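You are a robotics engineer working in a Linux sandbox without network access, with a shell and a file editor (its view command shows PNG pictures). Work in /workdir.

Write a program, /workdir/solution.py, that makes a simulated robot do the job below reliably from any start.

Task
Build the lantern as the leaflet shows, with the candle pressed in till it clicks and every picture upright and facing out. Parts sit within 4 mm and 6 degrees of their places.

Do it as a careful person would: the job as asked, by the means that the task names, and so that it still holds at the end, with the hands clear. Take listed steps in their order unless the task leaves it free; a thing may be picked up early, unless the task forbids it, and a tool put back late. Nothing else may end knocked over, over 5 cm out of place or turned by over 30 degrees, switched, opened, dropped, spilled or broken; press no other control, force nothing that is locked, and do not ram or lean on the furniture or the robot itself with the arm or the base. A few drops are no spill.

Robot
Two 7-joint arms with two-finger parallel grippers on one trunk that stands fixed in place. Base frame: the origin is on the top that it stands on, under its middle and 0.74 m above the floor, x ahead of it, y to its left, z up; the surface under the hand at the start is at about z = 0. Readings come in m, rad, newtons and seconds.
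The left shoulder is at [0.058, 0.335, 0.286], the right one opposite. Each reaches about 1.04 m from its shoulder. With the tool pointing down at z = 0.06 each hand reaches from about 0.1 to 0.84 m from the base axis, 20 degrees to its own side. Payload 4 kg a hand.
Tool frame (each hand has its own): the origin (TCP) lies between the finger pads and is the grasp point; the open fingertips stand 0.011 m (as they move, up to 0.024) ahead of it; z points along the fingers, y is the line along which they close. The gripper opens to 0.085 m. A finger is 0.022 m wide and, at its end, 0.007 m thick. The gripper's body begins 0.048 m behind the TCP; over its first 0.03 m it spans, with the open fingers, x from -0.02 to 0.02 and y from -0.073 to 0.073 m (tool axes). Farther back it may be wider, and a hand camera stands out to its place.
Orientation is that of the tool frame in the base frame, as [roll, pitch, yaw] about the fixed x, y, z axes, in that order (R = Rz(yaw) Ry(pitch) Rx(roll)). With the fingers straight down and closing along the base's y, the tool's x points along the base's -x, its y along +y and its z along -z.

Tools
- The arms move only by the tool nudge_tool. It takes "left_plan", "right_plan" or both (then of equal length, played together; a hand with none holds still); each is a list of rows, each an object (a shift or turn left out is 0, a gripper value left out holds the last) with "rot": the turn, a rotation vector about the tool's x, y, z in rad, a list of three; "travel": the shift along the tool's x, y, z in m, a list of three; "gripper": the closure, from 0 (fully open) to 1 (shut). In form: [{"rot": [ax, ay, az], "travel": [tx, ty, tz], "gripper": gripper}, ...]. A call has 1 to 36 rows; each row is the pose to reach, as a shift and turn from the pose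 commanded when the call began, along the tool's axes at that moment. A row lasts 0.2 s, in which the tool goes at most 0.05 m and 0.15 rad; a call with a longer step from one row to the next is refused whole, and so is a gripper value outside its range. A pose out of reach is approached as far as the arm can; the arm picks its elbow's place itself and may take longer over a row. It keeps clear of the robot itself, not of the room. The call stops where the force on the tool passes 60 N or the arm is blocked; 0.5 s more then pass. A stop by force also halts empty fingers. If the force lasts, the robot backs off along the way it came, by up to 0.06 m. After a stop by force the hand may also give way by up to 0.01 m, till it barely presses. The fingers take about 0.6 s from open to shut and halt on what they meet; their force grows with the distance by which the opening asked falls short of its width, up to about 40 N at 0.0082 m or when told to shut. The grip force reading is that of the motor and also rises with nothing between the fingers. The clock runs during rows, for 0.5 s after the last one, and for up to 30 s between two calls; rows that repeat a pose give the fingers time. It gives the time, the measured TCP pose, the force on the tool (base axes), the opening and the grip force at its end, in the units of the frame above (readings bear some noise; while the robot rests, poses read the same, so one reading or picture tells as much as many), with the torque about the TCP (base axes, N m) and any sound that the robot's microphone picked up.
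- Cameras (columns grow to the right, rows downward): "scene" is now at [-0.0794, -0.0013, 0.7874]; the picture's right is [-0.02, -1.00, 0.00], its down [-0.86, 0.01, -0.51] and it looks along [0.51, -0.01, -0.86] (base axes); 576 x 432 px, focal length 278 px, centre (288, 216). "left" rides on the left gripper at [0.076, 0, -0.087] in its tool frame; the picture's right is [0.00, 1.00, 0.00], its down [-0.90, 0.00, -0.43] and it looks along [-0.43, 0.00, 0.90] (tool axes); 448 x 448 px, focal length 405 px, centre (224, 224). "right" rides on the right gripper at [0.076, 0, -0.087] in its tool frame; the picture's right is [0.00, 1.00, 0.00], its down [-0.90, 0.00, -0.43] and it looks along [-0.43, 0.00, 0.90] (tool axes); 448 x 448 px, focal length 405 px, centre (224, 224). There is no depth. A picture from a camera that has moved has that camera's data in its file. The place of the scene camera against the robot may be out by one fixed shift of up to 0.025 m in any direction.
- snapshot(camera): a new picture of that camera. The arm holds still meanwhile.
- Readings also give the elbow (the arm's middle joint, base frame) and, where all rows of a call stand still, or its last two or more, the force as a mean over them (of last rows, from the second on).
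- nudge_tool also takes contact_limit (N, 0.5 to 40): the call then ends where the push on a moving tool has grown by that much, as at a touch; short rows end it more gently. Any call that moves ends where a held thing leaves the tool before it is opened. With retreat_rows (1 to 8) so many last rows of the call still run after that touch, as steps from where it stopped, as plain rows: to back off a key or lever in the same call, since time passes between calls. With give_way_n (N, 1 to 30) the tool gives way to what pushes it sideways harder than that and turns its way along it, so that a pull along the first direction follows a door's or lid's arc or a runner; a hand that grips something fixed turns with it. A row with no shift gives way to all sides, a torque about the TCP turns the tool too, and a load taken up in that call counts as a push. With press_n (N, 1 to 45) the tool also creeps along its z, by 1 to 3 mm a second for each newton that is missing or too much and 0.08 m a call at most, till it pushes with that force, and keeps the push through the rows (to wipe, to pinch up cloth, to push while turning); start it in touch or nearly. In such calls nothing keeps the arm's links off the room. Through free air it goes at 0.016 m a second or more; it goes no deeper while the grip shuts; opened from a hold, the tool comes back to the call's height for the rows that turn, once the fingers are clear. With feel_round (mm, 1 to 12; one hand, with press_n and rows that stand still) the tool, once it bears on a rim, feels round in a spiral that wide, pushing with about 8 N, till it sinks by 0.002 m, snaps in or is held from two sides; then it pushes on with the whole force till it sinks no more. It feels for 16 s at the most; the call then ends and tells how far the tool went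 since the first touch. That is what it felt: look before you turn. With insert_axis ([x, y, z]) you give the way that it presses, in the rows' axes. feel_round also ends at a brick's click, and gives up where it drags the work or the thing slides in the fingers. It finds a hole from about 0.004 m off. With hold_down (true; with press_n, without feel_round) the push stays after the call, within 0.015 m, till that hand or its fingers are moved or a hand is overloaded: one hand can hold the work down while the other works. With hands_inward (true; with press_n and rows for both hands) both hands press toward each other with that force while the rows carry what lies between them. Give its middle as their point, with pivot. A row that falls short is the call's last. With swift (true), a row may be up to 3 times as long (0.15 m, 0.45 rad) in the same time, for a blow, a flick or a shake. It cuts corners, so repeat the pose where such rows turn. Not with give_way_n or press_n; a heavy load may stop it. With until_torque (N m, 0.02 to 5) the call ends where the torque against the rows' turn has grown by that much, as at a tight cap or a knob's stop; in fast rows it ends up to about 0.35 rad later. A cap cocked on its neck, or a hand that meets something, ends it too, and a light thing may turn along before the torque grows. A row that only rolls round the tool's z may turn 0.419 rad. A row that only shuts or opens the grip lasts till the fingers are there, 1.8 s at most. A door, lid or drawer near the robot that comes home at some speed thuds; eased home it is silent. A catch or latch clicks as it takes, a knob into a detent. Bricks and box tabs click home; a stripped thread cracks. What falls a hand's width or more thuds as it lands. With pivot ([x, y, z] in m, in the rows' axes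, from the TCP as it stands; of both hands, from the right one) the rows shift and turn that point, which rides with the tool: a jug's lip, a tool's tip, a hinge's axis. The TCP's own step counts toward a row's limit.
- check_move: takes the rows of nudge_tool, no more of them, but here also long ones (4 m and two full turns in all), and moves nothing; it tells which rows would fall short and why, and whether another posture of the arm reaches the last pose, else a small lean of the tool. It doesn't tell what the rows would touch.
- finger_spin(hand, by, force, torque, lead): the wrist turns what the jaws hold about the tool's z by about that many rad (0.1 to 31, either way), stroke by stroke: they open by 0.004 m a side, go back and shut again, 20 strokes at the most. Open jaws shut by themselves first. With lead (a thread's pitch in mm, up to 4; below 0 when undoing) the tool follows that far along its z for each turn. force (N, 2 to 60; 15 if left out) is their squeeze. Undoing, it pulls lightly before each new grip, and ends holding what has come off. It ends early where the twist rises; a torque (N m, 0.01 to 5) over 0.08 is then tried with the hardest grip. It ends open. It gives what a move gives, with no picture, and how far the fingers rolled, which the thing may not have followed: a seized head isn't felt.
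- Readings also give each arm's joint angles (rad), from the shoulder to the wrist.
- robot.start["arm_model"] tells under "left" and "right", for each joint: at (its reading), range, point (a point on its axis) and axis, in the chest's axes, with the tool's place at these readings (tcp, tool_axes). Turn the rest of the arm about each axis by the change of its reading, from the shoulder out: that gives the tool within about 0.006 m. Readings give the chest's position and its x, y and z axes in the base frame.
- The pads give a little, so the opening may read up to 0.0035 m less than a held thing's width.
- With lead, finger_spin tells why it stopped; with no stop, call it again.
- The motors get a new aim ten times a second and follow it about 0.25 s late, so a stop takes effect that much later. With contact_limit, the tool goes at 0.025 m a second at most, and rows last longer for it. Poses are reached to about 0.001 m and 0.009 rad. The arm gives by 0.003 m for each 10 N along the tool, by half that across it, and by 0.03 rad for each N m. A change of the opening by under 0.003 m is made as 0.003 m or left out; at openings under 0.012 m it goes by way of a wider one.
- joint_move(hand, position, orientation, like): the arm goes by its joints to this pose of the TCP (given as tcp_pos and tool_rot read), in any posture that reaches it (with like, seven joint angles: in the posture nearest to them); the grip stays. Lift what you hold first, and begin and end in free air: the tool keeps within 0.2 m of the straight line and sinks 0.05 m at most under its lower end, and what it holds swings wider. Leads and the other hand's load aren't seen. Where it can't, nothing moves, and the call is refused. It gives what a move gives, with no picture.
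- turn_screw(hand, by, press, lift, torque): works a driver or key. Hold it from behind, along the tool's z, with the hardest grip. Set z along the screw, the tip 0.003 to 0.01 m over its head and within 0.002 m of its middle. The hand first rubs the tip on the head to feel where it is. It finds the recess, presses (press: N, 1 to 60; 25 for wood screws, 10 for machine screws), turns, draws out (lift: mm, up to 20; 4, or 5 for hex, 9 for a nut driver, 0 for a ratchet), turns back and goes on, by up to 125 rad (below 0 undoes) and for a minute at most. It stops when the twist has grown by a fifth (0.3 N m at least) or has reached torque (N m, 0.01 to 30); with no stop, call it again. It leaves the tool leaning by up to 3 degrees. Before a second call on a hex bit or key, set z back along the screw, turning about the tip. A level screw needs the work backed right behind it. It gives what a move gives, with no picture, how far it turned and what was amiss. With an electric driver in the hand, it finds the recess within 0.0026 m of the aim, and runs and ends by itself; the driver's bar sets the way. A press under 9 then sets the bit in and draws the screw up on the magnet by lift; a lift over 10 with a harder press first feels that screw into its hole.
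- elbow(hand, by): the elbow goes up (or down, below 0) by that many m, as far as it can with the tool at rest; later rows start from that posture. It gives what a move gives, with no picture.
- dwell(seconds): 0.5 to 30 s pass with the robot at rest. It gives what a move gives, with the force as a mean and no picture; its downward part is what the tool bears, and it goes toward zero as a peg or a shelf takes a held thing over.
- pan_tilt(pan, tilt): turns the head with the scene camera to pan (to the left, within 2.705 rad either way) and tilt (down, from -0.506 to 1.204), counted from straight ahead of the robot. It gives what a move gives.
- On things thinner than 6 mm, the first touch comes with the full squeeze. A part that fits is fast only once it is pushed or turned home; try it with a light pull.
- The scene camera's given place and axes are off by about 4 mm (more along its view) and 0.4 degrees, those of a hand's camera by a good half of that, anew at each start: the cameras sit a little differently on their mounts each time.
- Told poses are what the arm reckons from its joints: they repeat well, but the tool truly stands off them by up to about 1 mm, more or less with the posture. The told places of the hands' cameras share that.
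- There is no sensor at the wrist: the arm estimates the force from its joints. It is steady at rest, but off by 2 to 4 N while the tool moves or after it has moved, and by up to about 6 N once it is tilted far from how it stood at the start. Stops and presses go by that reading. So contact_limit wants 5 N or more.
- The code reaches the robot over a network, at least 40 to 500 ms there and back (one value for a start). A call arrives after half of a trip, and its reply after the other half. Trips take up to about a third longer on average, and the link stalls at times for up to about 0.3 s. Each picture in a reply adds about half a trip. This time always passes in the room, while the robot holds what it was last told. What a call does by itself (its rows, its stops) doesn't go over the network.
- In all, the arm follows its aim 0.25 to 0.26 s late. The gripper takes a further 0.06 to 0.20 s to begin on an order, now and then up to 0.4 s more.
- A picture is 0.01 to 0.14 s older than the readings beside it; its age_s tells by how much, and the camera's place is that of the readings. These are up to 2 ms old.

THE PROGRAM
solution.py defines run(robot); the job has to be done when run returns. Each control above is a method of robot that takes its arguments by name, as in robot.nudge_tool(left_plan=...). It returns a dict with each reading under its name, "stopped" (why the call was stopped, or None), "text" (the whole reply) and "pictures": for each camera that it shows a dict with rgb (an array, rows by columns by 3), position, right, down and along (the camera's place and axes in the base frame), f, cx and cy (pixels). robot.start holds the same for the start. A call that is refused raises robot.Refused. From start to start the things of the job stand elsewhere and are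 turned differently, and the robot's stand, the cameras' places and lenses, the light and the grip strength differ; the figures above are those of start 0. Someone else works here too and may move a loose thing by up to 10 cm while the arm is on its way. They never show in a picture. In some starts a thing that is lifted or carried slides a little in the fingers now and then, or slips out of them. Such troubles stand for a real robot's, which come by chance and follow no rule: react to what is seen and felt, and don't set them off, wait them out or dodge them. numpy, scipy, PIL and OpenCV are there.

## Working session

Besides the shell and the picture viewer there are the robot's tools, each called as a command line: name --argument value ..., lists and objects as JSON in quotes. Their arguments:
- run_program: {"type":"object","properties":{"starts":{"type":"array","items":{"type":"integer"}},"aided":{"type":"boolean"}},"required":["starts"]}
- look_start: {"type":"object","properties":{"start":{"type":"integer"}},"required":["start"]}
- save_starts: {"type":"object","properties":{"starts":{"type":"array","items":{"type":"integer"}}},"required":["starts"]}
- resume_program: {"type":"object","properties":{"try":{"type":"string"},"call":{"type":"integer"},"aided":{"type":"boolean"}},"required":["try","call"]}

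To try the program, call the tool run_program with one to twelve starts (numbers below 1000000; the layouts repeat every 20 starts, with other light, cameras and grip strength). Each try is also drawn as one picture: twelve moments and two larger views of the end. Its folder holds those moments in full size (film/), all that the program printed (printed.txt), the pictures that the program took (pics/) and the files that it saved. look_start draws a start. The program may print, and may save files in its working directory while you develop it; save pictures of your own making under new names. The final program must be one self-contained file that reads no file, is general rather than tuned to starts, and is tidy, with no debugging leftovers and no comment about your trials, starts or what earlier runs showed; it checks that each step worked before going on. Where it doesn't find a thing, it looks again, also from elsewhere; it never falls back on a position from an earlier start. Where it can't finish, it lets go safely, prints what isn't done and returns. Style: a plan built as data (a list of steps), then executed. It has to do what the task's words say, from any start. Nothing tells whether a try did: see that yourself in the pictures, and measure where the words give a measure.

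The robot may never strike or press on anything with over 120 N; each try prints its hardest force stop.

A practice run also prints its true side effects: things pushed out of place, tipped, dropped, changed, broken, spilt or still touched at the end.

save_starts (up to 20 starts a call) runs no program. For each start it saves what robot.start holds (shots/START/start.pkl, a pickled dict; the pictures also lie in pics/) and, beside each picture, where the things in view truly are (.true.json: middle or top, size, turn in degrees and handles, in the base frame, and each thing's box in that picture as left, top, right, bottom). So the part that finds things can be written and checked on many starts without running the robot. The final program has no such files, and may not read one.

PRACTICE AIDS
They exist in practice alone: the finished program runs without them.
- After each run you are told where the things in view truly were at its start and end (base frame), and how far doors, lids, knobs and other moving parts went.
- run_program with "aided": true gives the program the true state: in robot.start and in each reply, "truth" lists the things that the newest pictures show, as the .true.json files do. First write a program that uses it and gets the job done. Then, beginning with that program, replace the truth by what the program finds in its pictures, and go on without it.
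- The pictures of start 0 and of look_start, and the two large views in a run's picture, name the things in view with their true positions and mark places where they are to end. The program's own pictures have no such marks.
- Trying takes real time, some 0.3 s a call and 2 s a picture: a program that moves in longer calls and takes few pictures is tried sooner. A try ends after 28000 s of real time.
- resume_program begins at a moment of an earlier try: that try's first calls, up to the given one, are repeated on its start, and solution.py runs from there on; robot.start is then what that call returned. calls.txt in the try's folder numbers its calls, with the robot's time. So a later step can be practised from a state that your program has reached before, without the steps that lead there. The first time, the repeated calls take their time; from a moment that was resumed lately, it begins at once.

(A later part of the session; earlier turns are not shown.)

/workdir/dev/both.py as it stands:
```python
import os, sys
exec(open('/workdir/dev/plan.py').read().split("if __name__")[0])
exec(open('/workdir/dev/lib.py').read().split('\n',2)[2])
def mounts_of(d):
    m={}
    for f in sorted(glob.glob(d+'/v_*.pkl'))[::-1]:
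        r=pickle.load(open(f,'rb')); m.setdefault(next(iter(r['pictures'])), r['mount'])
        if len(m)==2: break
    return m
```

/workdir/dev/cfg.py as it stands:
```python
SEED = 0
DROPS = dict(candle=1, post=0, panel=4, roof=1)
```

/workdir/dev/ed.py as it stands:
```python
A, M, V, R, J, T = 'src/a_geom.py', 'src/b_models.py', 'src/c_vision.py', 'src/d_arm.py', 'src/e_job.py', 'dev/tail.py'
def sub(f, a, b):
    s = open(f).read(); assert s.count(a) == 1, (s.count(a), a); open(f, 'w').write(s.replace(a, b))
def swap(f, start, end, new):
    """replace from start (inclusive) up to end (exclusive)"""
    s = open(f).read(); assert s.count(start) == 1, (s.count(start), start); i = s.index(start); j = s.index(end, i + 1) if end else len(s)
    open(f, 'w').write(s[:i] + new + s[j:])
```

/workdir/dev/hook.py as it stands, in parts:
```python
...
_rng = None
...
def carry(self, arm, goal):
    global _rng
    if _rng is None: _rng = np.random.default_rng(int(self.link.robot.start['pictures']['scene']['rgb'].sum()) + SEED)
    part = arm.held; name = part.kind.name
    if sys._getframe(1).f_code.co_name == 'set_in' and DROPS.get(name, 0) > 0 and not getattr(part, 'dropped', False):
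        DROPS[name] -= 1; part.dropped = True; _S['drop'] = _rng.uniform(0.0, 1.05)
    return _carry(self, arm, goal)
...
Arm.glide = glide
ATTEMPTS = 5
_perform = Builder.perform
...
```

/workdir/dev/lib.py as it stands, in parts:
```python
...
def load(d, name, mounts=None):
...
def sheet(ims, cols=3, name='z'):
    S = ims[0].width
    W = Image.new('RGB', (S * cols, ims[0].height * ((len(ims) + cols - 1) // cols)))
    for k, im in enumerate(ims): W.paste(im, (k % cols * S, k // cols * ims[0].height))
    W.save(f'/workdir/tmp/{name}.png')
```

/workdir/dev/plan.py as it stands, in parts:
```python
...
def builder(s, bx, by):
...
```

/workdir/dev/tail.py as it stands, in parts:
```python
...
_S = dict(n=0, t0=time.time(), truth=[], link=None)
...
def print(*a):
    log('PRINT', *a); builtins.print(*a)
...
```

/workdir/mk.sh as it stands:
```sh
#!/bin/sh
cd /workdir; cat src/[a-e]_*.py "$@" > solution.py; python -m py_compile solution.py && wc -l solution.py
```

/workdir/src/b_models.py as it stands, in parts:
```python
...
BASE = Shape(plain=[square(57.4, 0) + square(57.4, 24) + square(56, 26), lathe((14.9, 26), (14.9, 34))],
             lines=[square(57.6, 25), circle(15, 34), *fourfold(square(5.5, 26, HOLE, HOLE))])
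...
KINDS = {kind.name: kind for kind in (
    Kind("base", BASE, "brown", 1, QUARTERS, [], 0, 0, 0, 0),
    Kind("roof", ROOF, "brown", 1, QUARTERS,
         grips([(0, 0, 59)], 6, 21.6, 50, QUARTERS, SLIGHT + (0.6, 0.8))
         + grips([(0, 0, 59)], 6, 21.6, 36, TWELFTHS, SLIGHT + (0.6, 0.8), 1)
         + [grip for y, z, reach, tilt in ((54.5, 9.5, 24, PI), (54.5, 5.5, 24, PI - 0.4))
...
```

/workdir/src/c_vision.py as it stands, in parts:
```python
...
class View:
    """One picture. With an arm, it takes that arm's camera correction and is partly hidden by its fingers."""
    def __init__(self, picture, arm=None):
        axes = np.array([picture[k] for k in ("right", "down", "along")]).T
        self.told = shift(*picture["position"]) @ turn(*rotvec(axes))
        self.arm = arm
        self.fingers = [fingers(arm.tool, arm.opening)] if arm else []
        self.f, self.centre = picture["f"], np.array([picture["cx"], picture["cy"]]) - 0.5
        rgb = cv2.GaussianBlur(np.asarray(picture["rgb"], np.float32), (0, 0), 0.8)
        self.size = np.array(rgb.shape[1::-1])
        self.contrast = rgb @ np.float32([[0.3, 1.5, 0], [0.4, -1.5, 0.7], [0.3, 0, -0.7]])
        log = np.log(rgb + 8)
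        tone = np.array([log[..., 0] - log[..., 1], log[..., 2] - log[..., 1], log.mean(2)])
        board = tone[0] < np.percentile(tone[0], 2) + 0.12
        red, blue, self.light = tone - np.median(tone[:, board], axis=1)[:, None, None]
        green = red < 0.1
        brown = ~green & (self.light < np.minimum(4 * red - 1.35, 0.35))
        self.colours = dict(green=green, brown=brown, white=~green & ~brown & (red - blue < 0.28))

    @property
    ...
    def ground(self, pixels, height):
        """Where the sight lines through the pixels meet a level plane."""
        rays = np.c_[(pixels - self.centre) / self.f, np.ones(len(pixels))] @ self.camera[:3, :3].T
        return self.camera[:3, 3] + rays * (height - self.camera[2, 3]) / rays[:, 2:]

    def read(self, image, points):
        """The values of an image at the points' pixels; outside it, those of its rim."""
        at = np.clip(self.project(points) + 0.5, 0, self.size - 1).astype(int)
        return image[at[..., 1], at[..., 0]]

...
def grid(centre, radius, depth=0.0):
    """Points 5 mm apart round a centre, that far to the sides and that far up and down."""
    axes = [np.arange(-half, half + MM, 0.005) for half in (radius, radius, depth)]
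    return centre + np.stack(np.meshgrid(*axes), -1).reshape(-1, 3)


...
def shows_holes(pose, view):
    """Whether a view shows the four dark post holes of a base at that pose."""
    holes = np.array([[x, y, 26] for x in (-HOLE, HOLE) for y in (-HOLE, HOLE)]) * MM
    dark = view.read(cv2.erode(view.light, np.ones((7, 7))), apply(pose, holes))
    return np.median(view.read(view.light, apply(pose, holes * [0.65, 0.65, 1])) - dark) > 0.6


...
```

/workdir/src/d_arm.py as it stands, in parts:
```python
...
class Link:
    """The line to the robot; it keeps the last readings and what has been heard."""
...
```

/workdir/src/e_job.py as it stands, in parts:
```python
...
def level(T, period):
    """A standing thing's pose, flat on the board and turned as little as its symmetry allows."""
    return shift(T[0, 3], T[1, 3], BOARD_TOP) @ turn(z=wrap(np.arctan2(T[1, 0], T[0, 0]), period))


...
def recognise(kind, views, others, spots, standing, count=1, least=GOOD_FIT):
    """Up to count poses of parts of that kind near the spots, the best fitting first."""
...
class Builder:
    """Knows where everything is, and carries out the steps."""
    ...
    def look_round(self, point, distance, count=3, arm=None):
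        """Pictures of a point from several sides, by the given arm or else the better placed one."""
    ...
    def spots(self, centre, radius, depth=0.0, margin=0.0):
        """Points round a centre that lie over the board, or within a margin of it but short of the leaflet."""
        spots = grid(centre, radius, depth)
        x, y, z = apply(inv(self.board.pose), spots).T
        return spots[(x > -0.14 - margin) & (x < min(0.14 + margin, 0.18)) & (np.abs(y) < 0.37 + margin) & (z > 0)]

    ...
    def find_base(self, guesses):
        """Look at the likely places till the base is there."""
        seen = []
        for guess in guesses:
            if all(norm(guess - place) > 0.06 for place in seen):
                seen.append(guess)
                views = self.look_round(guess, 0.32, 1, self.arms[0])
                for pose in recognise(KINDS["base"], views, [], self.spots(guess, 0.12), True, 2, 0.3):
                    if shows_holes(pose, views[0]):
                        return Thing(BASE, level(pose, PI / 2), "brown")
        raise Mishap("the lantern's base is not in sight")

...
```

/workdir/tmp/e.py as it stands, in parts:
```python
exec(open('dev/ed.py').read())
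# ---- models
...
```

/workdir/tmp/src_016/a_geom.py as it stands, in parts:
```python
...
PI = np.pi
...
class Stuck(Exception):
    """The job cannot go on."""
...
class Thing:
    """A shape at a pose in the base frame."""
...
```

```bash
cd /workdir; ls runs/017_start21 runs/017_start21/pics | head -50; head -30 runs/017_start21/calls.txt | cut -c1-250; cat tmp/situ.txt; diff tmp/src_016/e_job.py src/e_job.py | head -150
```

```text
runs/017_start21:
calls.txt
film
film.png
pics
printed.txt
solution.py

runs/017_start21/pics:
000_left.json
000_left.png
000_right.json
000_right.png
000_scene.json
000_scene.png
005_scene.json
005_scene.png
009_right.json
009_right.png
014_right.json
014_right.png
019_scene.json
019_scene.png
023_right.json
023_right.png
028_right.json
028_right.png
033_scene.json
033_scene.png
037_right.json
037_right.png
042_right.json
042_right.png
047_scene.json
047_scene.png
051_right.json
051_right.png
057_right.json
057_right.png
062_scene.json
062_scene.png
066_right.json
066_right.png
071_right.json
071_right.png
076_scene.json
076_scene.png
080_right.json
080_right.png
085_right.json
1 4.0 s joint_move
2 15.9 s joint_move
3 17.0 s pan_tilt
4 17.1 s snapshot
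5 27.0 s joint_move
6 28.0 s nudge_tool
7 28.0 s snapshot
8 31.0 s nudge_tool
9 34.7 s joint_move
10 35.7 s nudge_tool
11 35.7 s snapshot
12 39.0 s nudge_tool
13 49.1 s joint_move
14 50.2 s pan_tilt
15 50.2 s snapshot
16 59.8 s joint_move
17 60.7 s nudge_tool
18 60.8 s snapshot
19 63.8 s nudge_tool
20 67.5 s joint_move
21 68.6 s nudge_tool
22 68.7 s snapshot
23 72.1 s nudge_tool
24 82.2 s joint_move
25 83.2 s pan_tilt
26 83.3 s snapshot
27 92.8 s joint_move
28 93.8 s nudge_tool
29 93.9 s snapshot
30 96.8 s nudge_tool
016_start1 045 candle [325.  37.  61.] up [-0.01  0.04  1.  ] True candle -> left direct lean 0.04 head 1.6 glean 0.00 w 0.038 cost 0.00 at [-0. -0. 29.] 0.2
016_start1 084 panel [402.  12.  48.] up [-0.06  0.99  0.12] True back panel -> left PASS lean 0.46 head 1.6 glean 1.57 w 0.003 cost 2.00 at [ -0. -46.  60.] 6.7
016_start1 114 panel [330.  27.  69.] up [ 0.26 -0.56  0.79] True back panel -> right direct lean 0.67 head -2.7 glean 0.00 w 0.003 cost 2.00 at [ 0. 26. 96.] 3.8
016_start1 164 panel [ 408. -172.   22.] up [ 0.89  0.42 -0.19] True back panel -> right PASS lean 0.11 head -2.7 glean 1.82 w 0.075 cost 2.34 at [13.  0. 41.] 1.3
016_start1 185 panel [404. -72.  25.] up [-1.   -0.09 -0.01] False back panel -> NONE 6.6
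016_start1 197 panel [ 264. -275.   52.] up [ 0. -0.  1.] True back panel -> right direct lean 0.25 head -1.6 glean 0.25 w 0.003 cost 0.00 at [-0. -1. 78.] 3.1
016_start2 023 candle [184.  75.  27.] up [-0.74 -0.67  0.01] True candle -> left PASS lean 0.01 head 0.7 glean 1.57 w 0.038 cost 0.50 at [12.  0. 18.] 0.6
016_start2 039 candle [ 365. -250.   27.] up [0.31 0.95 0.01] True candle -> NONE 0.9
016_start2 085 panel [ 345. -154.   22.] up [ 0.15 -0.95  0.27] False back panel -> right PASS lean 0.27 head 1.7 glean 1.57 w 0.075 cost 2.20 at [-6.  0. 68.] 10.5
016_start2 121 panel [241. -98.  45.] up [-1.    0.01 -0.  ] True back panel -> right PASS lean 0.36 head 3.1 glean 1.88 w 0.003 cost 1.30 at [-0. 32. 10.] 6.0
016_start3 027 candle [259. -39.  28.] up [-0.73  0.68 -0.01] True candle -> left PASS lean 0.01 head 2.4 glean 1.57 w 0.038 cost 0.50 at [12. -0. 18.] 0.6
016_start3 064 panel [ 488. -138.    9.] up [ 0.62 -0.78 -0.01] False back panel -> NONE 3.0
016_start3 090 panel [ 349. -271.   17.] up [0.77 0.62 0.12] True back panel -> right PASS lean 0.15 head -2.5 glean 1.32 w 0.075 cost 2.64 at [13.  0. 35.] 3.4
016_start3 097 panel [ 348. -286.   18.] up [0.76 0.64 0.11] True back panel -> right PASS lean 0.16 head -2.5 glean 1.32 w 0.075 cost 2.64 at [13.  0. 35.] 3.4
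016_start3 396 panel [ 293. -136.  140.] up [-0.04  0.71  0.7 ] True back panel -> right direct lean 0.79 head -1.6 glean 0.00 w 0.003 cost 0.00 at [-0. -0. 78.] 0.4
016_start3 434 panel [ 292. -139.   78.] up [ 0.03 -0.    1.  ] True back panel -> right direct lean 0.03 head -1.6 glean 0.00 w 0.003 cost 0.00 at [-0. -0. 78.] 0.4
016_start3 448 roof [371.  22.  36.] up [ 0.7   0.07 -0.71] True roof -> left PASS lean 0.38 head -3.0 glean 2.74 w 0.003 cost 2.25 at [ -9.  54. -17.] 0.9
016_start5 024 candle [246.  98.  27.] up [0.37 0.93 0.01] True candle -> left PASS lean 0.01 head 1.2 glean 1.57 w 0.038 cost 0.50 at [12. -0. 18.] 0.8
016_start5 068 panel [329. -38.  78.] up [0.   0.01 1.  ] True back panel -> left direct lean 0.01 head 1.6 glean 0.00 w 0.003 cost 0.00 at [-0. -0. 78.] 0.5
016_start5 092 panel [ 300. -101.   49.] up [0.09 0.36 0.93] True right panel -> right direct lean 0.38 head 2.9 glean 0.00 w 0.003 cost 2.00 at [  0. -26.  96.] 2.3
9d8
<     source: np.ndarray = None   # where it was last taken up
12c11
<     failures: tuple = ()        # arms and tool poses with which it could not be taken
---
>     tries: tuple = ()           # the arms and tool poses with which it has been reached for
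25c24
<     """Which arm takes a part by which grip and, for a final grip, the seat turned to suit it."""
---
>     """Which arm takes a part by which grip, and the seat turned to suit it; none if it is to be passed on."""
57,58c56,57
< TRIAL_OFFSETS = [(0, 0), (0, 0), (1, 0), (-1, 0), (0, 1), (0, -1)]
< MEETING_POINTS = [(0.40, -0.05, 0.25), (0.40, -0.15, 0.25), (0.42, 0.03, 0.25)]
---
> TRIAL_OFFSETS = [(0, 0), (0, 0), (1.5, 0), (-1.5, 0), (0, 1.5), (0, -1.5)]
> PASSING_COST = 6
89a89,98
> def polish(shape, pose, views, others):
>     """The share of edges found and the pose of the best fit, from a pose and from just beside it."""
>     fits = []
>     for offset in np.vstack([np.zeros(3), np.eye(3), -np.eye(3)]) * 0.004:
>         guess = Thing(shape, pose @ shift(*offset))
>         move, share = fit([guess], views, others, shift(*guess.middle), [0.003] * 3 + [0.05] * 3, (8, 5, 3, 2, 2))
>         fits.append((share, move @ guess.pose))
>     return max(fits, key=lambda entry: entry[0])
> 
> 
129c138
<         return self.things(*without) + [self.other(arm).hand]
---
>         return self.things(*without) + self.other(arm).hand
133c142
<         giver = [self.other(arm).hand] if self.other(arm).held else []
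---
>         giver = self.other(arm).hand if self.other(arm).held else []
230c239
<             upright = read_picture(pose, views, self.things(part) + [arm.hand for arm in self.arms if arm.held])
---
>             upright = read_picture(pose, views, self.things(part))
250a260
>                         pose = polish(part.shape, pose, close, others)[1]
289,290c299,300
<         hand = Thing(gripper(round(opening / MM)), tool)
<         return hand.gap([self.board, GROUND]) > -2.2 * MM and hand.gap(self.obstacles(arm, part)) > margin
---
>         (tips, palm), ground, obstacles = hand(tool, opening), [self.board, GROUND], self.obstacles(arm, part)
>         return tips.gap(ground) > -2.2 * MM and tips.gap(obstacles) > margin and palm.gap(obstacles + ground) > margin
292,295c302,306
<     def can_take(self, arm, part, grip):
<         tool = part.pose @ grip.pose
<         way = [tool @ shift(z=-back) for back in (0, 0.015, 0.035, APPROACH)]
<         return (all(self.is_clear(arm, part, T, grip.opening, 0.5 * MM) for T in way)
---
>     def can_take(self, arm, part, grip, tight):
>         """Whether an arm can get a grip on a part and lift it, with room to spare unless it may be tight."""
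>         tool, margin, lift = part.pose @ grip.pose, (0.7 if tight else 4) * MM, 0.22 if tight else 0.28
>         way = [tool @ shift(z=-back) for back in (0, 0.015, 0.035, APPROACH, 2 * APPROACH)]
>         return (all(self.is_clear(arm, part, T, grip.opening, margin) for T in way)
297c308,309
<                 and arm.reaches(tool, way[-1], raised(way[-1], TRAVEL), raised(tool, 0.22)))
---
>                 and gap(hand(tool, grip.opening), [part]) > 0.5 * MM
>                 and arm.reaches(tool, way[-1], raised(way[-1], TRAVEL), raised(tool, lift)))
299,301c311,321
<     def can_set(self, arm, part, seat, grip):
<         tool = self.base.pose @ seat @ grip.pose
<         return self.is_clear(arm, part, tool, grip.opening, 2 * MM) and arm.reaches(tool, raised(tool, TRAVEL))
---
>     def seating(self, arm, part, step, grip):
>         """The step's seat, turned so that an arm can set the part in from a grip, or None."""
>         def cost(seat):
>             tool = self.base.pose @ seat @ grip.pose
>             return 0.2 * abs(arm.swing(tool)[1]) - 10 * tool[:3, 0] @ (self.base.middle - tool[:3, 3])
> 
>         for seat in sorted((step.seat @ turn(z=angle) for angle in part.kind.turns), key=cost):
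>             tool = self.base.pose @ shift(z=max(0.0, -part.kind.depth)) @ seat @ grip.pose
>             if self.is_clear(arm, part, tool, grip.opening, 2.5 * MM) and arm.reaches(tool, raised(tool, TRAVEL)):
>                 return seat
>         return None
303,327c323,347
<     def choose(self, part, step, arms):
<         """The easiest way to take a part, or None. With both arms free, one may pass it to the other."""
<         options = []
<         for arm, grip in itertools.product(arms, part.kind.grips):
<             start = part.pose @ grip.pose
<             if lean(start) > 1.1:
<                 continue
<             wrist = arm.swing(start)[1]
<             failures = sum(a is arm and norm(apply(T, WRIST) - apply(start, WRIST)) < 0.08 and T[:3, 0] @ start[:3, 0] > 0
<                            for a, T in part.failures)
<             cost = grip.cost + 3 * lean(start) + 0.1 * abs(wrist) - 5 * arm.side * (start[1, 3] + 0.05) + 3 * failures
<             if not grip.final and len(arms) > 1:
<                 options.append((cost + 6, Choice(arm, grip, None)))
<             for angle in part.kind.turns if grip.final and part.oriented else ():
<                 seat = step.seat @ turn(z=angle)
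<                 end = self.base.pose @ seat @ grip.pose
<                 inward = end[:3, 0] @ (self.base.middle - end[:3, 3])
<                 turned = abs(arm.swing(end)[1]) + abs(arm.swing(end)[1] - wrist)
<                 options.append((cost + 3 * lean(end) + 0.1 * turned - 10 * inward, Choice(arm, grip, seat)))
<         takes = lru_cache(maxsize=None)(lambda arm, grip: self.can_take(arm, part, grip))
<         for _, choice in sorted(options, key=lambda option: option[0]):
<             arm, grip = choice.arm, choice.grip
<             if takes(arm, grip) and (self.can_set(arm, part, choice.seat, grip) if grip.final
<                                      else self.meeting(arm, inv(grip.pose)) is not None):
<                 return choice
---
>     def offers(self, giver, giving, taking):
>         """Poses in the air for a part that two tools hold at these poses, so that each leans to its own side."""
>         half = np.arccos(np.clip(giving[:3, 2] @ taking[:3, 2], -1, 1)) / 2
>         aim = np.array([0, -giver.side * np.sin(half), -np.cos(half)])
>         R = Rotation.align_vectors([aim, aim * [1, -1, 1], [0, 0, 1]],
>                                    [giving[:3, 2], taking[:3, 2], giving[:3, 0]], [1, 1, 0.01])[0]
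>         sides = sorted(self.base.middle[1] + np.array([-0.14, 0.14]), key=lambda y: abs(y + 0.07))
>         for point in [(0.38, sides[0], 0.22), (0.40, -0.05, 0.28)]:
>             for yaw, pitch in itertools.product((0, 0.35, -0.35), repeat=2):
>                 yield shift(*point) @ turn(z=yaw) @ turn(y=pitch) @ turn(*R.as_rotvec()) @ shift(*-giving[:3, 3])
> 
>     def meeting(self, giver, part, step, giving, width):
>         """Where an arm with its tool at that pose on a part can offer it, and how the other takes it; or None."""
>         taker = self.other(giver)
>         leaving = [thing for wider, back in ((0, 0), (0.012, 0), (0.012, 0.03))
>                    for thing in hand(giving @ shift(z=-back), min(width + wider, 0.085))]
>         tops = sorted((g for g in part.kind.grips if lean(g.pose) < 0.45), key=lambda g: g.cost + 3 * lean(g.pose))
>         free = (g for g in tops[:150] if all(gap(hand(g.pose @ shift(z=-back), g.opening), leaving) > 3 * MM
>                                              for back in (0, 0.03, APPROACH)))
>         for grip in itertools.islice(free, 4):
>             seat = self.seating(taker, part, step, grip)
>             for pose in self.offers(giver, giving, grip.pose) if seat is not None else ():
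>                 if all(arm.reaches(T, T @ shift(z=-0.12), raised(T, TRAVEL)) and self.is_clear(arm, part, T, 0.085, 0.02)
>                        for arm, T in ((giver, pose @ giving), (taker, pose @ grip.pose))):
>                     return pose, Choice(taker, grip, seat)
330,331c350,351
<     def meeting(self, giver, grasp):
<         """A pose in which one hand can hold a part out to the other, or None."""
---
>     def choose(self, part, step):
>         """The easiest way to take a part, to set it in or to pass it on; or None."""
333,338c353,371
<         for point, yaw in itertools.product(MEETING_POINTS, np.arange(8) * PI / 4):
<             tool = shift(*point) @ turn(z=yaw) @ inv(grasp)
<             if tool[1, 2] * giver.side < -0.4:
<                 options.append((tool[1, 2] * giver.side - 0.5 * tool[0, 2], tool))
<         return next((tool for _, tool in sorted(options, key=lambda option: option[0])
<                      if giver.reaches(tool, tool @ shift(z=-0.08))), None)
---
>         for arm, grip in itertools.product(self.arms, part.kind.grips):
>             tool = part.pose @ grip.pose
>             if lean(tool) < 1.1:
>                 alike = [norm(apply(T, WRIST) - apply(tool, WRIST)) < (0.08 if a is arm else 0.04)
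>                          and T[:3, 0] @ tool[:3, 0] > 0 for a, T in part.tries]
```

View /workdir/runs/017_start21/film.png

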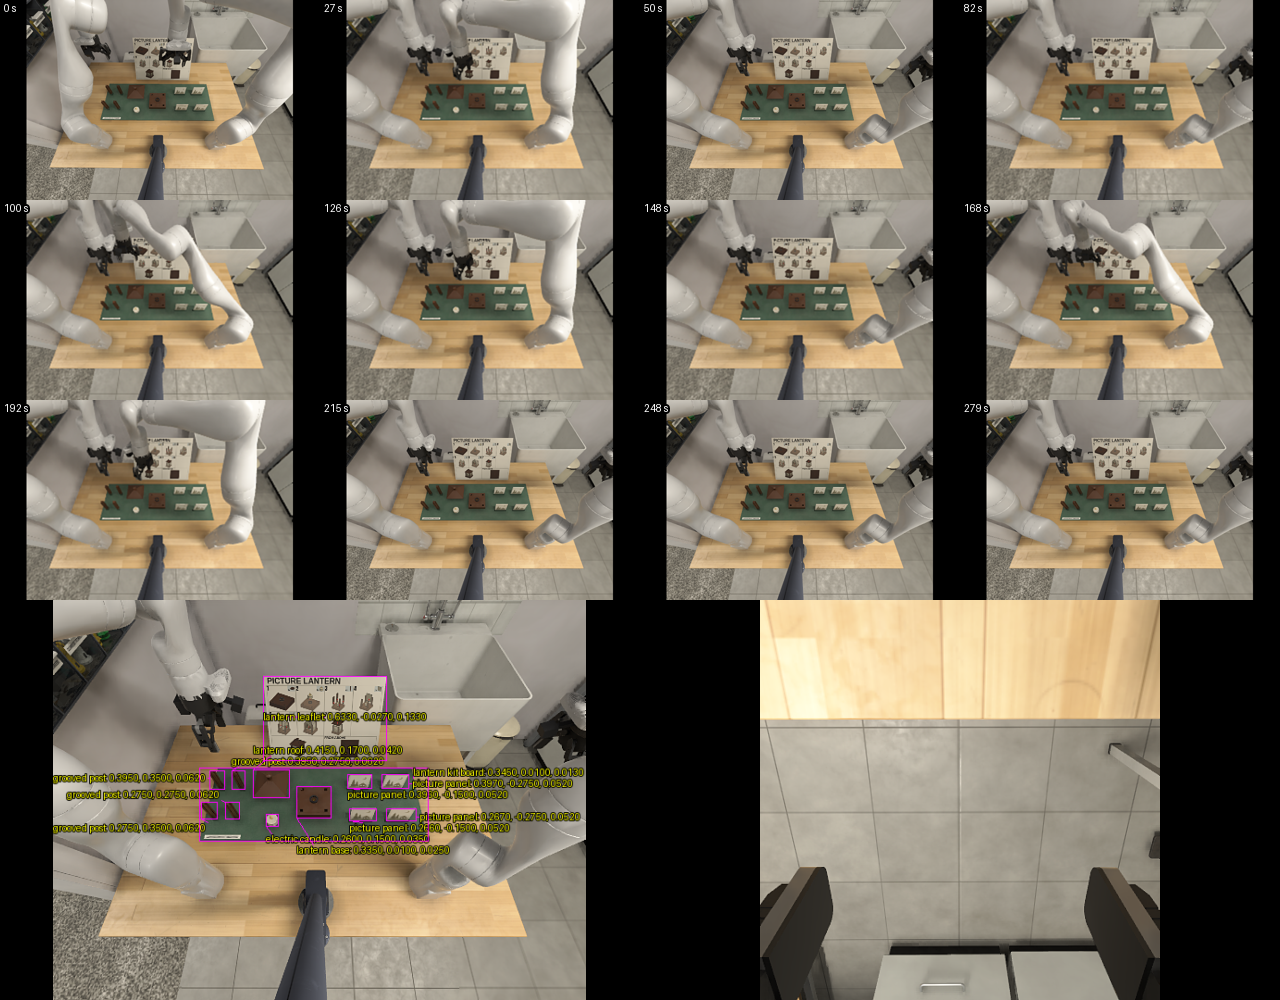

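```bash
cd /workdir; python -c "
from PIL import Image
fs=['runs/017_start21/pics/009_right.png','runs/017_start21/pics/014_right.png','runs/017_start22/pics/009_right.png']
W=Image.new('RGB',(448*3,448))
for i,f in enumerate(fs): W.paste(Image.open(f),(448*i,0))
W.save('tmp/z.png')"; cat runs/017_start21/pics/009_right.json; diff tmp/src_016/d_arm.py src/d_arm.py; diff tmp/src_016/c_vision.py src/c_vision.py
```

```text
{"position": [0.4159, 0.141, 0.2968], "right": [0.8644, -0.5027, 0.0015], "down": [-0.4533, -0.7782, 0.4347], "along": [-0.2173, -0.3765, -0.9006], "f": 405.4, "cx": 224.0, "cy": 224.0, "age_s": 0.021}46a47
>         self.pickup = None              # where the tool took it, if it stood upright there
60c61
<         return Thing(gripper(round(self.opening / MM)), self.tool)
---
>         return hand(self.tool, self.opening)
99c100,101
<         rest = rotvec(inv(turn(z=spin) @ start) @ goal)
---
>         tip = Rotation.align_vectors([goal[:3, 2]], [start[:3, 2]])[0].as_rotvec()
>         roll = wrap(rotvec(inv(turn(*tip) @ start) @ goal)[2] + spin) - spin
101,102c103,104
<         count = int(max(norm(way) / step, (abs(spin) + norm(rest)) / 0.13)) + 1
<         return [placed(turn(z=s * spin) @ start @ turn(*s * rest), start[:3, 3] + s * way)
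---
>         count = int(max(norm(way) / step, (abs(roll) + norm(tip)) / 0.13)) + 1
>         return [placed(turn(*s * tip) @ start @ turn(z=s * roll), start[:3, 3] + s * way)
142a145
>         """Lift the hand to the height of travel, or as near it as the arm gets."""
144c147,149
<             self.glide(raised(self.aim, self.safe_height))
---
>             stopped = self.send(self.route(self.aim, raised(self.aim, self.safe_height), 0.03))
>             if stopped and self.aim[2, 3] < 0.2:
>                 raise Mishap(f"the {self.name} arm could not rise: {stopped}")
148,150c153,154
<         T = raised(T, self.safe_height)
<         angles = self.posture(T)
<         if angles is None:
---
>         T = next((raised(T, z) for z in (self.safe_height, TRAVEL) if self.reaches(raised(T, z))), None)
>         if T is None:
156c160
<                                      like=angles.tolist())["stopped"]
---
>                                      like=self.posture(T).tolist())["stopped"]
184,187c188,191
<     def vantages(self, point, distance, count, obstacles):
<         """Up to count poses, spread round a point, from which the camera looks at it."""
<         poses = [shift(*point) @ turn(z=a) @ DOWN @ shift(*-EYE - distance * GAZE) for a in np.arange(12) * PI / 6]
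<         poses = [T for T in poses if self.reaches(T, raised(T, TRAVEL)) and Thing(gripper(85), T).gap(obstacles) > 0.015]
---
>     def vantages(self, point, distance, count, obstacles, like=DOWN):
>         """Up to count poses, spread round a point, from which the camera looks at it. The tool points like that."""
>         poses = [placed(like, point) @ turn(z=a) @ shift(*-EYE - distance * GAZE) for a in TWELFTHS]
>         poses = [T for T in poses if self.reaches(T, raised(T, TRAVEL)) and gap(hand(T, 0.085), obstacles) > 0.015]
189c193
<         return [poses[i] for i in sorted({k * len(poses) // count for k in range(count)})] if poses else []
---
>         return [poses[i] for i in sorted({int((k + 0.5) * len(poses) / count) for k in range(count)})] if poses else []
12c12
<         self.fingers = [Thing(gripper(round(arm.opening / MM), False), arm.tool)] if arm else []
---
>         self.fingers = [fingers(arm.tool, arm.opening)] if arm else []
```

View /workdir/tmp/z.png

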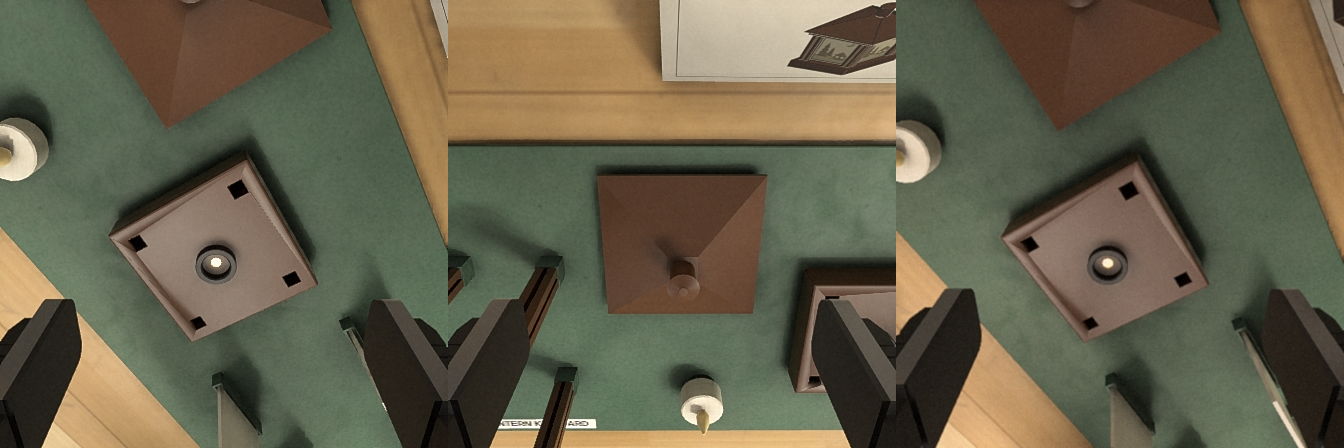

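```bash
cd /workdir; cat > tmp/t1.py <<'EOF'
exec(open('/workdir/dev/both.py').read())
import json
def pic(f):
    p = json.load(open(f + '.json')); p['rgb'] = np.array(Image.open(f + '.png').convert('RGB')); return p
ims = []
for s in (21, 22, 23, 24, 25, 26):
    f = sorted(glob.glob(f'/workdir/runs/017_start{s}/pics/*_right.png'))[1][:-4]
    p = pic(f); v = View(p)
    m = np.zeros((448, 448, 3), np.uint8); m[v.colours['green']] = (0, 120, 0); m[v.colours['brown']] = (150, 70, 20); m[v.colours['white']] = 255
    ims.append(Image.fromarray(np.hstack([p['rgb'], m])).resize((600, 300)))
    log = np.log(cv2.GaussianBlur(np.float32(p['rgb']), (0, 0), 0.8) + 8)
    tone = np.array([log[..., 0] - log[..., 1], log[..., 2] - log[..., 1], log.mean(2)])
    board = tone[0] < np.percentile(tone[0], 2) + 0.12
    t = tone - np.median(tone[:, board], axis=1)[:, None, None]
    print(s, [t[:, y, x].round(2) for x, y in ((250, 250), (200, 225), (230, 60), (15, 150))])
sheet(ims, 2)
EOF
python tmp/t1.py
```

```text
21 [array([0.29, 0.07, 0.26], dtype=float32), array([0.28, 0.08, 0.32], dtype=float32), array([ 0.46, -0.07, -0.19], dtype=float32), array([0.21, 0.07, 0.65], dtype=float32)]
22 [array([0.3 , 0.06, 0.22], dtype=float32), array([0.31, 0.09, 0.25], dtype=float32), array([ 0.46, -0.06, -0.25], dtype=float32), array([0.2 , 0.06, 0.79], dtype=float32)]
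23 [array([ 0.27,  0.08, -1.04], dtype=float32), array([0.34, 0.04, 0.11], dtype=float32), array([-0.01, -0.01, -0.04], dtype=float32), array([-0.01, -0.01, -0.06], dtype=float32)]
24 [array([0.3 , 0.07, 0.2 ], dtype=float32), array([0.3 , 0.08, 0.24], dtype=float32), array([ 0.46, -0.07, -0.26], dtype=float32), array([0.22, 0.03, 0.25], dtype=float32)]
25 [array([0.3 , 0.07, 0.22], dtype=float32), array([ 0.2 ,  0.12, -0.01], dtype=float32), array([ 0.  ,  0.  , -0.11], dtype=float32), array([0.01, 0.01, 0.16], dtype=float32)]
26 [array([ 0.51, -0.12, -0.65], dtype=float32), array([ 0.49, -0.1 , -0.46], dtype=float32), array([ 0.01, -0.01, -0.01], dtype=float32), array([-0.04, -0.02, -0.47], dtype=float32)]
```

View /workdir/tmp/z.png

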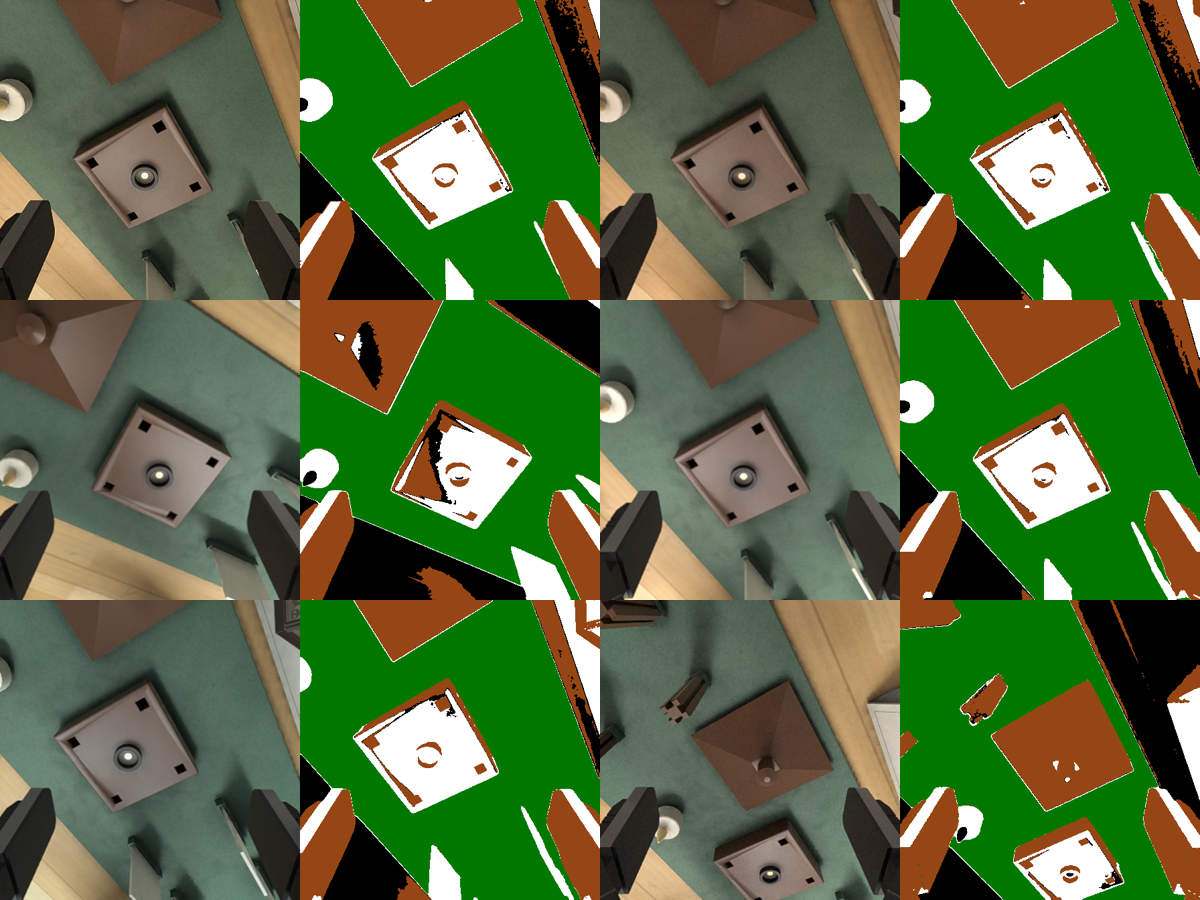

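```bash
cd /workdir; python - <<'EOF'
exec(open('dev/ed.py').read())
sub(V, '''        self.colours = dict(green=green, brown=brown, white=~green & ~brown & (red - blue < 0.28))
''', '''        glare = (red > 0.25) & (blue > -0.05) & (self.light < 0.45)
        self.colours = dict(green=green, brown=brown | glare, white=~green & ~brown & (red - blue < 0.28))
''')
sub(J, '''                views = self.look_round(guess, 0.32, 1, self.arms[0])
                for pose in recognise(KINDS["base"], views, [], self.spots(guess, 0.12), True, 2, 0.3):
                    if shows_holes(pose, views[0]):
                        return Thing(BASE, level(pose, PI / 2), "brown")
''', '''                for view in self.look_round(guess, 0.32, 2, self.arms[0]):
                    for pose in recognise(KINDS["base"], [view], [], self.spots(guess, 0.12), True, 2, 0.3):
                        if shows_holes(pose, view):
                            return Thing(BASE, level(pose, PI / 2), "brown")
''')
EOF
cat > tmp/t1.py <<'EOF'
exec(open('/workdir/dev/both.py').read())
import json, random
def pic(f):
    p = json.load(open(f + '.json')); p['rgb'] = np.array(Image.open(f + '.png').convert('RGB')); return p
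ims = []
fs = [sorted(glob.glob(f'/workdir/runs/017_start{s}/pics/*_right.png'))[1][:-4] for s in (21, 22, 23, 24, 25, 26)]
b = builder(1, .345, .01)
for f in fs:
    v = View(pic(f)); t = time.time()
    c = v.ground(np.array([[224., 224.]]), 0.02)[0]
    P = recognise(KINDS['base'], [v], [], grid(c, 0.12), True, 2, 0.3)
    print(f, [(np.round(p[:3, 3] * 1000), shows_holes(p, v)) for p in P], round(time.time() - t, 1))
random.seed(1)
fs = fs[:3] + [f[:-4] for f in random.sample(glob.glob('/workdir/runs/01[56]_*/pics/*t.png'), 9)]
for f in fs:
    p = pic(f); v = View(p)
    m = np.zeros((448, 448, 3), np.uint8); m[v.colours['green']] = (0, 120, 0); m[v.colours['brown']] = (150, 70, 20); m[v.colours['white']] = 255; m[v.colours['white'] & v.colours['brown']] = (255, 150, 200)
    ims.append(Image.fromarray(np.hstack([p['rgb'], m])).resize((480, 240)))
sheet(ims, 3)
EOF
python tmp/t1.py
```

```text
/workdir/runs/017_start21/pics/009_right [(array([331.,   6.,   8.]), np.True_)] 3.3
/workdir/runs/017_start22/pics/009_right [(array([284., -41.,   8.]), np.True_)] 2.5
/workdir/runs/017_start23/pics/010_right [(array([ 338., -139.,    8.]), np.True_)] 2.7
/workdir/runs/017_start24/pics/009_right [(array([366., 118.,   8.]), np.False_), (array([289., -40.,   8.]), np.True_)] 2.8
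/workdir/runs/017_start25/pics/009_right [(array([286., -36.,   8.]), np.True_)] 2.6
/workdir/runs/017_start26/pics/009_right [(array([419.,  79.,   8.]), np.False_)] 2.7
```

View /workdir/tmp/z.png

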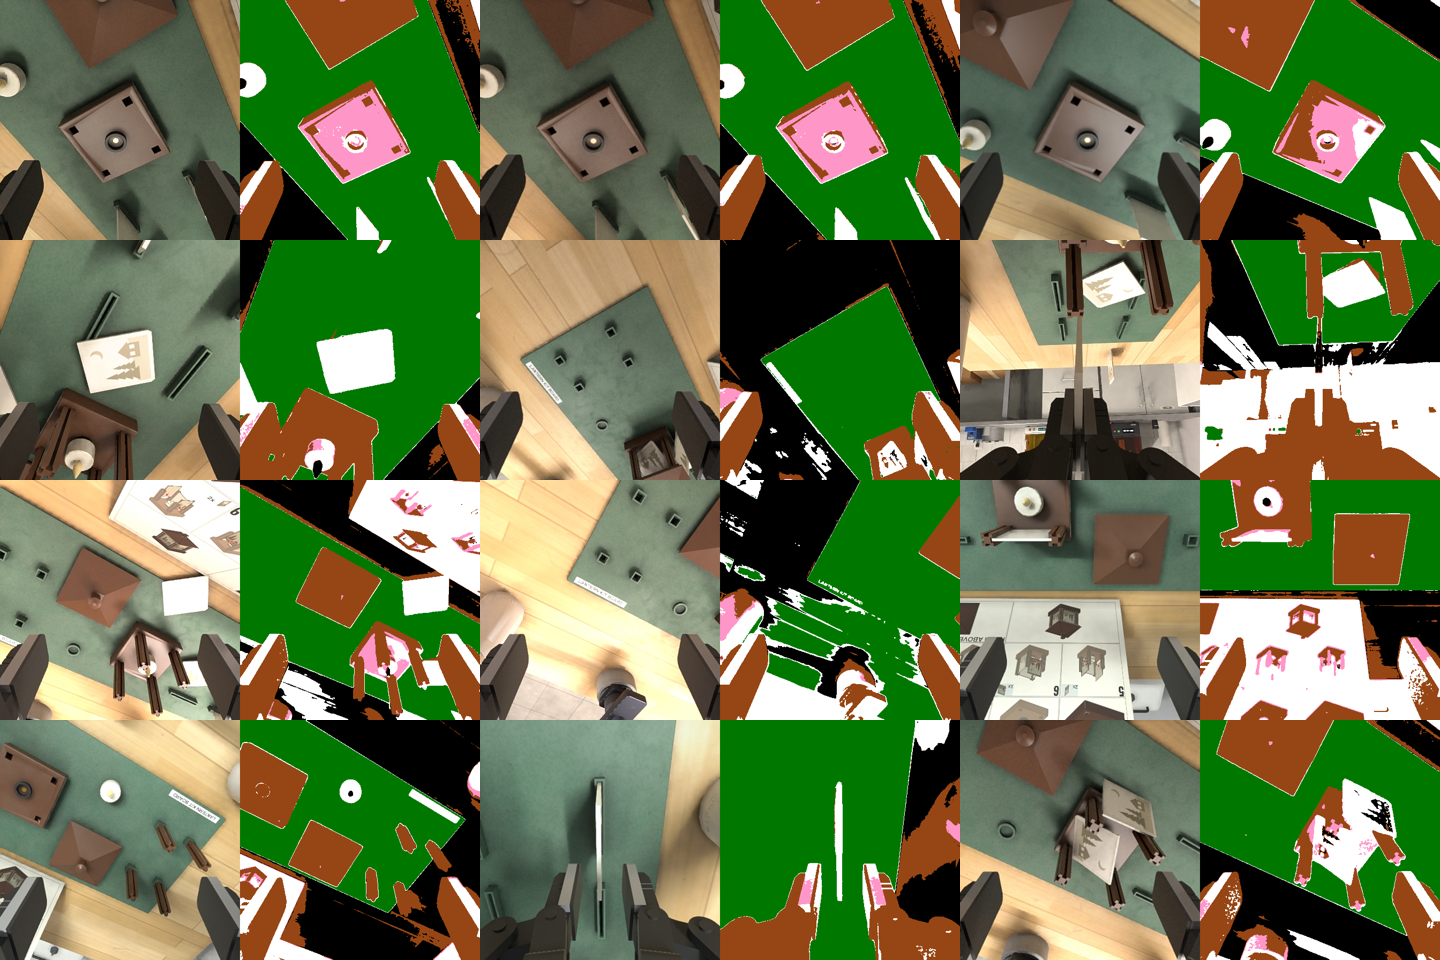

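```bash
cd /workdir; python - <<'EOF'
exec(open('dev/ed.py').read())
swap('dev/hook.py', 'ATTEMPTS = 5', None, '''ATTEMPTS = 6
PLAN = PLAN[:STEPS] + PLAN[STEPS:] * 0 if False else PLAN
_perform = Builder.perform
def perform(self, step):
    if PLAN.index(step) >= STEPS: raise Stuck('test ends')
    log('STEP', step.name); _S['tstep'] = time.time()
    _perform(self, step)
Builder.perform = perform
_call2 = Link.call
def call2(self, control, *a, **k):
    if time.time() - _S.get('tstep', _S['t0']) > 1100: raise TimeoutError('step too long')
    return _call2(self, control, *a, **k)
Link.call = call2
''')
sub('dev/hook.py', "PLAN = PLAN[:STEPS] + PLAN[STEPS:] * 0 if False else PLAN\n", "")
sub('dev/hook.py', "DROPS.get(name, 0) > 0 and not getattr(part, 'dropped', False):\n        DROPS[name] -= 1; part.dropped", "not getattr(part, 'dropped', False) and _rng.random() < DROPS.get(name, 0):\n        part.dropped")
open('dev/cfg.py', 'w').write("SEED = 0\nSTEPS = 10\nDROPS = dict(candle=0, post=0.6, panel=0, roof=0)\n")
EOF
./mk.sh dev/tail.py dev/cfg.py dev/hook.py
```

```text
1579 solution.py
```

run_program --starts '[21,22,23,26]' --aided true

```text
start 21: the program ran to its end; ended at 1132 s after 297 calls; force stops 0; side effects: none; picture: runs/018_start21/film.png
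truly, at the start (base frame, m): grooved post middle [0.275, 0.275, 0.062], turned -90.0 degrees; grooved post middle [0.275, 0.35, 0.062], turned -90.0 degrees; grooved post middle [0.395, 0.275, 0.062], turned -90.0 degrees; grooved post middle [0.395, 0.35, 0.062], turned -90.0 degrees; picture panel middle [0.266, -0.15, 0.052], turned -90.0 degrees; picture panel middle [0.267, -0.275, 0.052], turned -90.0 degrees; picture panel middle [0.396, -0.15, 0.052], turned -90.0 degrees; picture panel middle [0.397, -0.275, 0.052], turned -90.0 degrees; lantern roof middle [0.415, 0.17, 0.042], turned -90.0 degrees; electric candle middle [0.26, 0.15, 0.035], turned -90.0 degrees; lantern base middle [0.335, 0.01, 0.025], turned -90.0 degrees; lantern kit board middle [0.345, 0.01, 0.013], turned -90.0 degrees; lantern leaflet middle [0.633, -0.027, 0.133], turned -90.0 degrees
truly, at the end (base frame, m): grooved post middle [0.275, 0.275, 0.062], turned -90.0 degrees; grooved post middle [0.275, 0.35, 0.062], turned -90.0 degrees; grooved post middle [0.304, 0.002, 0.088], turned -94.0 degrees; grooved post middle [0.395, 0.35, 0.062], turned -90.0 degrees; picture panel middle [0.267, -0.15, 0.052], turned -90.0 degrees; picture panel middle [0.267, -0.275, 0.052], turned -90.0 degrees; picture panel middle [0.397, -0.15, 0.052], turned -90.0 degrees; picture panel middle [0.397, -0.275, 0.052], turned -90.0 degrees; lantern roof middle [0.415, 0.17, 0.042], turned -90.0 degrees; electric candle middle [0.335, 0.01, 0.061], turned -135.0 degrees; lantern base middle [0.335, 0.01, 0.025], turned -90.0 degrees; lantern kit board middle [0.345, 0.01, 0.013], turned -90.0 degrees
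front right post: the post slipped out of the left hand.
front right post: the post is nowhere in sight.
self.send(poses[i:i + 18])
  File "solution.py", line 661, in send
    stopped = self.link.call("nudge_tool", **{self.name + "_plan": rows}, **options)["stopped"]
              ~~~~~~~~~~~~~~^^^^^^^^^^^^^^^^^^^^^^^^^^^^^^^^^^^^^^^^^^^^^^^^^^^^^^^^
  File "solution.py", line 1577, in call2
    if time.time() - _S.get('tstep', _S['t0']) > 1100: raise TimeoutError('step too long')
                                                       ^^^^^^^^^^^^^^^^^^^^^^^^^^^^^^^^^^^
TimeoutError: step too long

start 22: the program ran to its end; ended at 550 s after 294 calls; force stops 0; side effects: none; picture: runs/018_start22/film.png
truly, at the start (base frame, m): grooved post middle [0.225, 0.225, 0.062], turned -90.0 degrees; grooved post middle [0.225, 0.3, 0.062], turned -90.0 degrees; grooved post middle [0.345, 0.225, 0.062], turned -90.0 degrees; grooved post middle [0.345, 0.3, 0.062], turned -90.0 degrees; picture panel middle [0.216, -0.2, 0.052], turned -90.0 degrees; picture panel middle [0.217, -0.325, 0.052], turned -90.0 degrees; picture panel middle [0.346, -0.2, 0.052], turned -90.0 degrees; picture panel middle [0.347, -0.325, 0.052], turned -90.0 degrees; lantern roof middle [0.365, 0.12, 0.042], turned -90.0 degrees; electric candle middle [0.21, 0.1, 0.035], turned -90.0 degrees; lantern leaflet middle [0.583, -0.06, 0.133], turned -88.0 degrees; lantern base middle [0.285, -0.04, 0.025], turned -90.0 degrees; lantern kit board middle [0.295, -0.04, 0.013], turned -90.0 degrees
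truly, at the end (base frame, m): grooved post middle [0.243, -0.081, 0.07], turned -90.0 degrees; grooved post middle [0.243, 0.003, 0.07], turned -180.0 degrees; picture panel middle [0.243, -0.04, 0.078], turned -90.0 degrees; lantern roof middle [0.286, -0.039, 0.15], turned 180.0 degrees; lantern base middle [0.285, -0.039, 0.025], turned -90.0 degrees; lantern kit board middle [0.295, -0.04, 0.013], turned -90.0 degrees; lantern leaflet middle [0.583, -0.06, 0.133], turned -88.0 degrees
The lantern is built.

start 23: the program ran to its end; ended at 750 s after 337 calls; force stops 0; side effects: none; picture: runs/018_start23/film.png
truly, at the start (base frame, m): grooved post middle [0.275, 0.125, 0.062], turned -90.0 degrees; grooved post middle [0.275, 0.2, 0.062], turned -90.0 degrees; grooved post middle [0.395, 0.125, 0.062], turned -90.0 degrees; grooved post middle [0.395, 0.2, 0.062], turned -90.0 degrees; picture panel middle [0.267, -0.3, 0.052], turned -90.0 degrees; picture panel middle [0.267, -0.425, 0.052], turned -90.0 degrees; picture panel middle [0.397, -0.3, 0.052], turned -90.0 degrees; picture panel middle [0.397, -0.425, 0.052], turned -90.0 degrees; lantern roof middle [0.415, 0.02, 0.042], turned -90.0 degrees; electric candle middle [0.26, 0.0, 0.035], turned -90.0 degrees; lantern leaflet middle [0.638, -0.144, 0.133], turned -90.0 degrees; lantern base middle [0.335, -0.14, 0.025], turned -90.0 degrees; lantern kit board middle [0.345, -0.14, 0.013], turned -90.0 degrees
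truly, at the end (base frame, m): grooved post middle [0.293, -0.098, 0.07], turned 180.0 degrees; grooved post middle [0.293, -0.182, 0.07], turned -90.0 degrees; picture panel middle [0.293, -0.14, 0.078], turned -90.0 degrees; lantern roof middle [0.336, -0.14, 0.15], turned 179.0 degrees
back right post: the post slipped out of the left hand.
The lantern is built.

start 26: the program ran to its end; ended at 1006 s after 458 calls; force stops 0; side effects: none; picture: runs/018_start26/film.png
truly, at the start (base frame, m): grooved post middle [0.275, 0.175, 0.062], turned -90.0 degrees; grooved post middle [0.275, 0.25, 0.062], turned -90.0 degrees; grooved post middle [0.395, 0.175, 0.062], turned -90.0 degrees; grooved post middle [0.395, 0.25, 0.062], turned -90.0 degrees; picture panel middle [0.267, -0.25, 0.052], turned -90.0 degrees; picture panel middle [0.267, -0.375, 0.052], turned -90.0 degrees; picture panel middle [0.397, -0.25, 0.052], turned -90.0 degrees; picture panel middle [0.397, -0.375, 0.052], turned -90.0 degrees; lantern roof middle [0.415, 0.07, 0.042], turned -90.0 degrees; electric candle middle [0.26, 0.05, 0.035], turned -90.0 degrees; lantern leaflet middle [0.627, -0.153, 0.133], turned -93.0 degrees; lantern base middle [0.335, -0.09, 0.025], turned -90.0 degrees; lantern kit board middle [0.345, -0.09, 0.013], turned -90.0 degrees
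truly, at the end (base frame, m): grooved post middle [0.293, -0.132, 0.07], turned 90.0 degrees; grooved post middle [0.293, -0.048, 0.07], turned 180.0 degrees; picture panel middle [0.293, -0.09, 0.078], turned -90.0 degrees; lantern roof middle [0.336, -0.09, 0.15], turned 180.0 degrees
front right post: the post slipped out of the left hand.
front left post: the post slipped out of the left hand.
back panel: the panel is not where it was.
right panel: the panel is not where it was.
front panel: the panel is not where it was.
The lantern is built.
```

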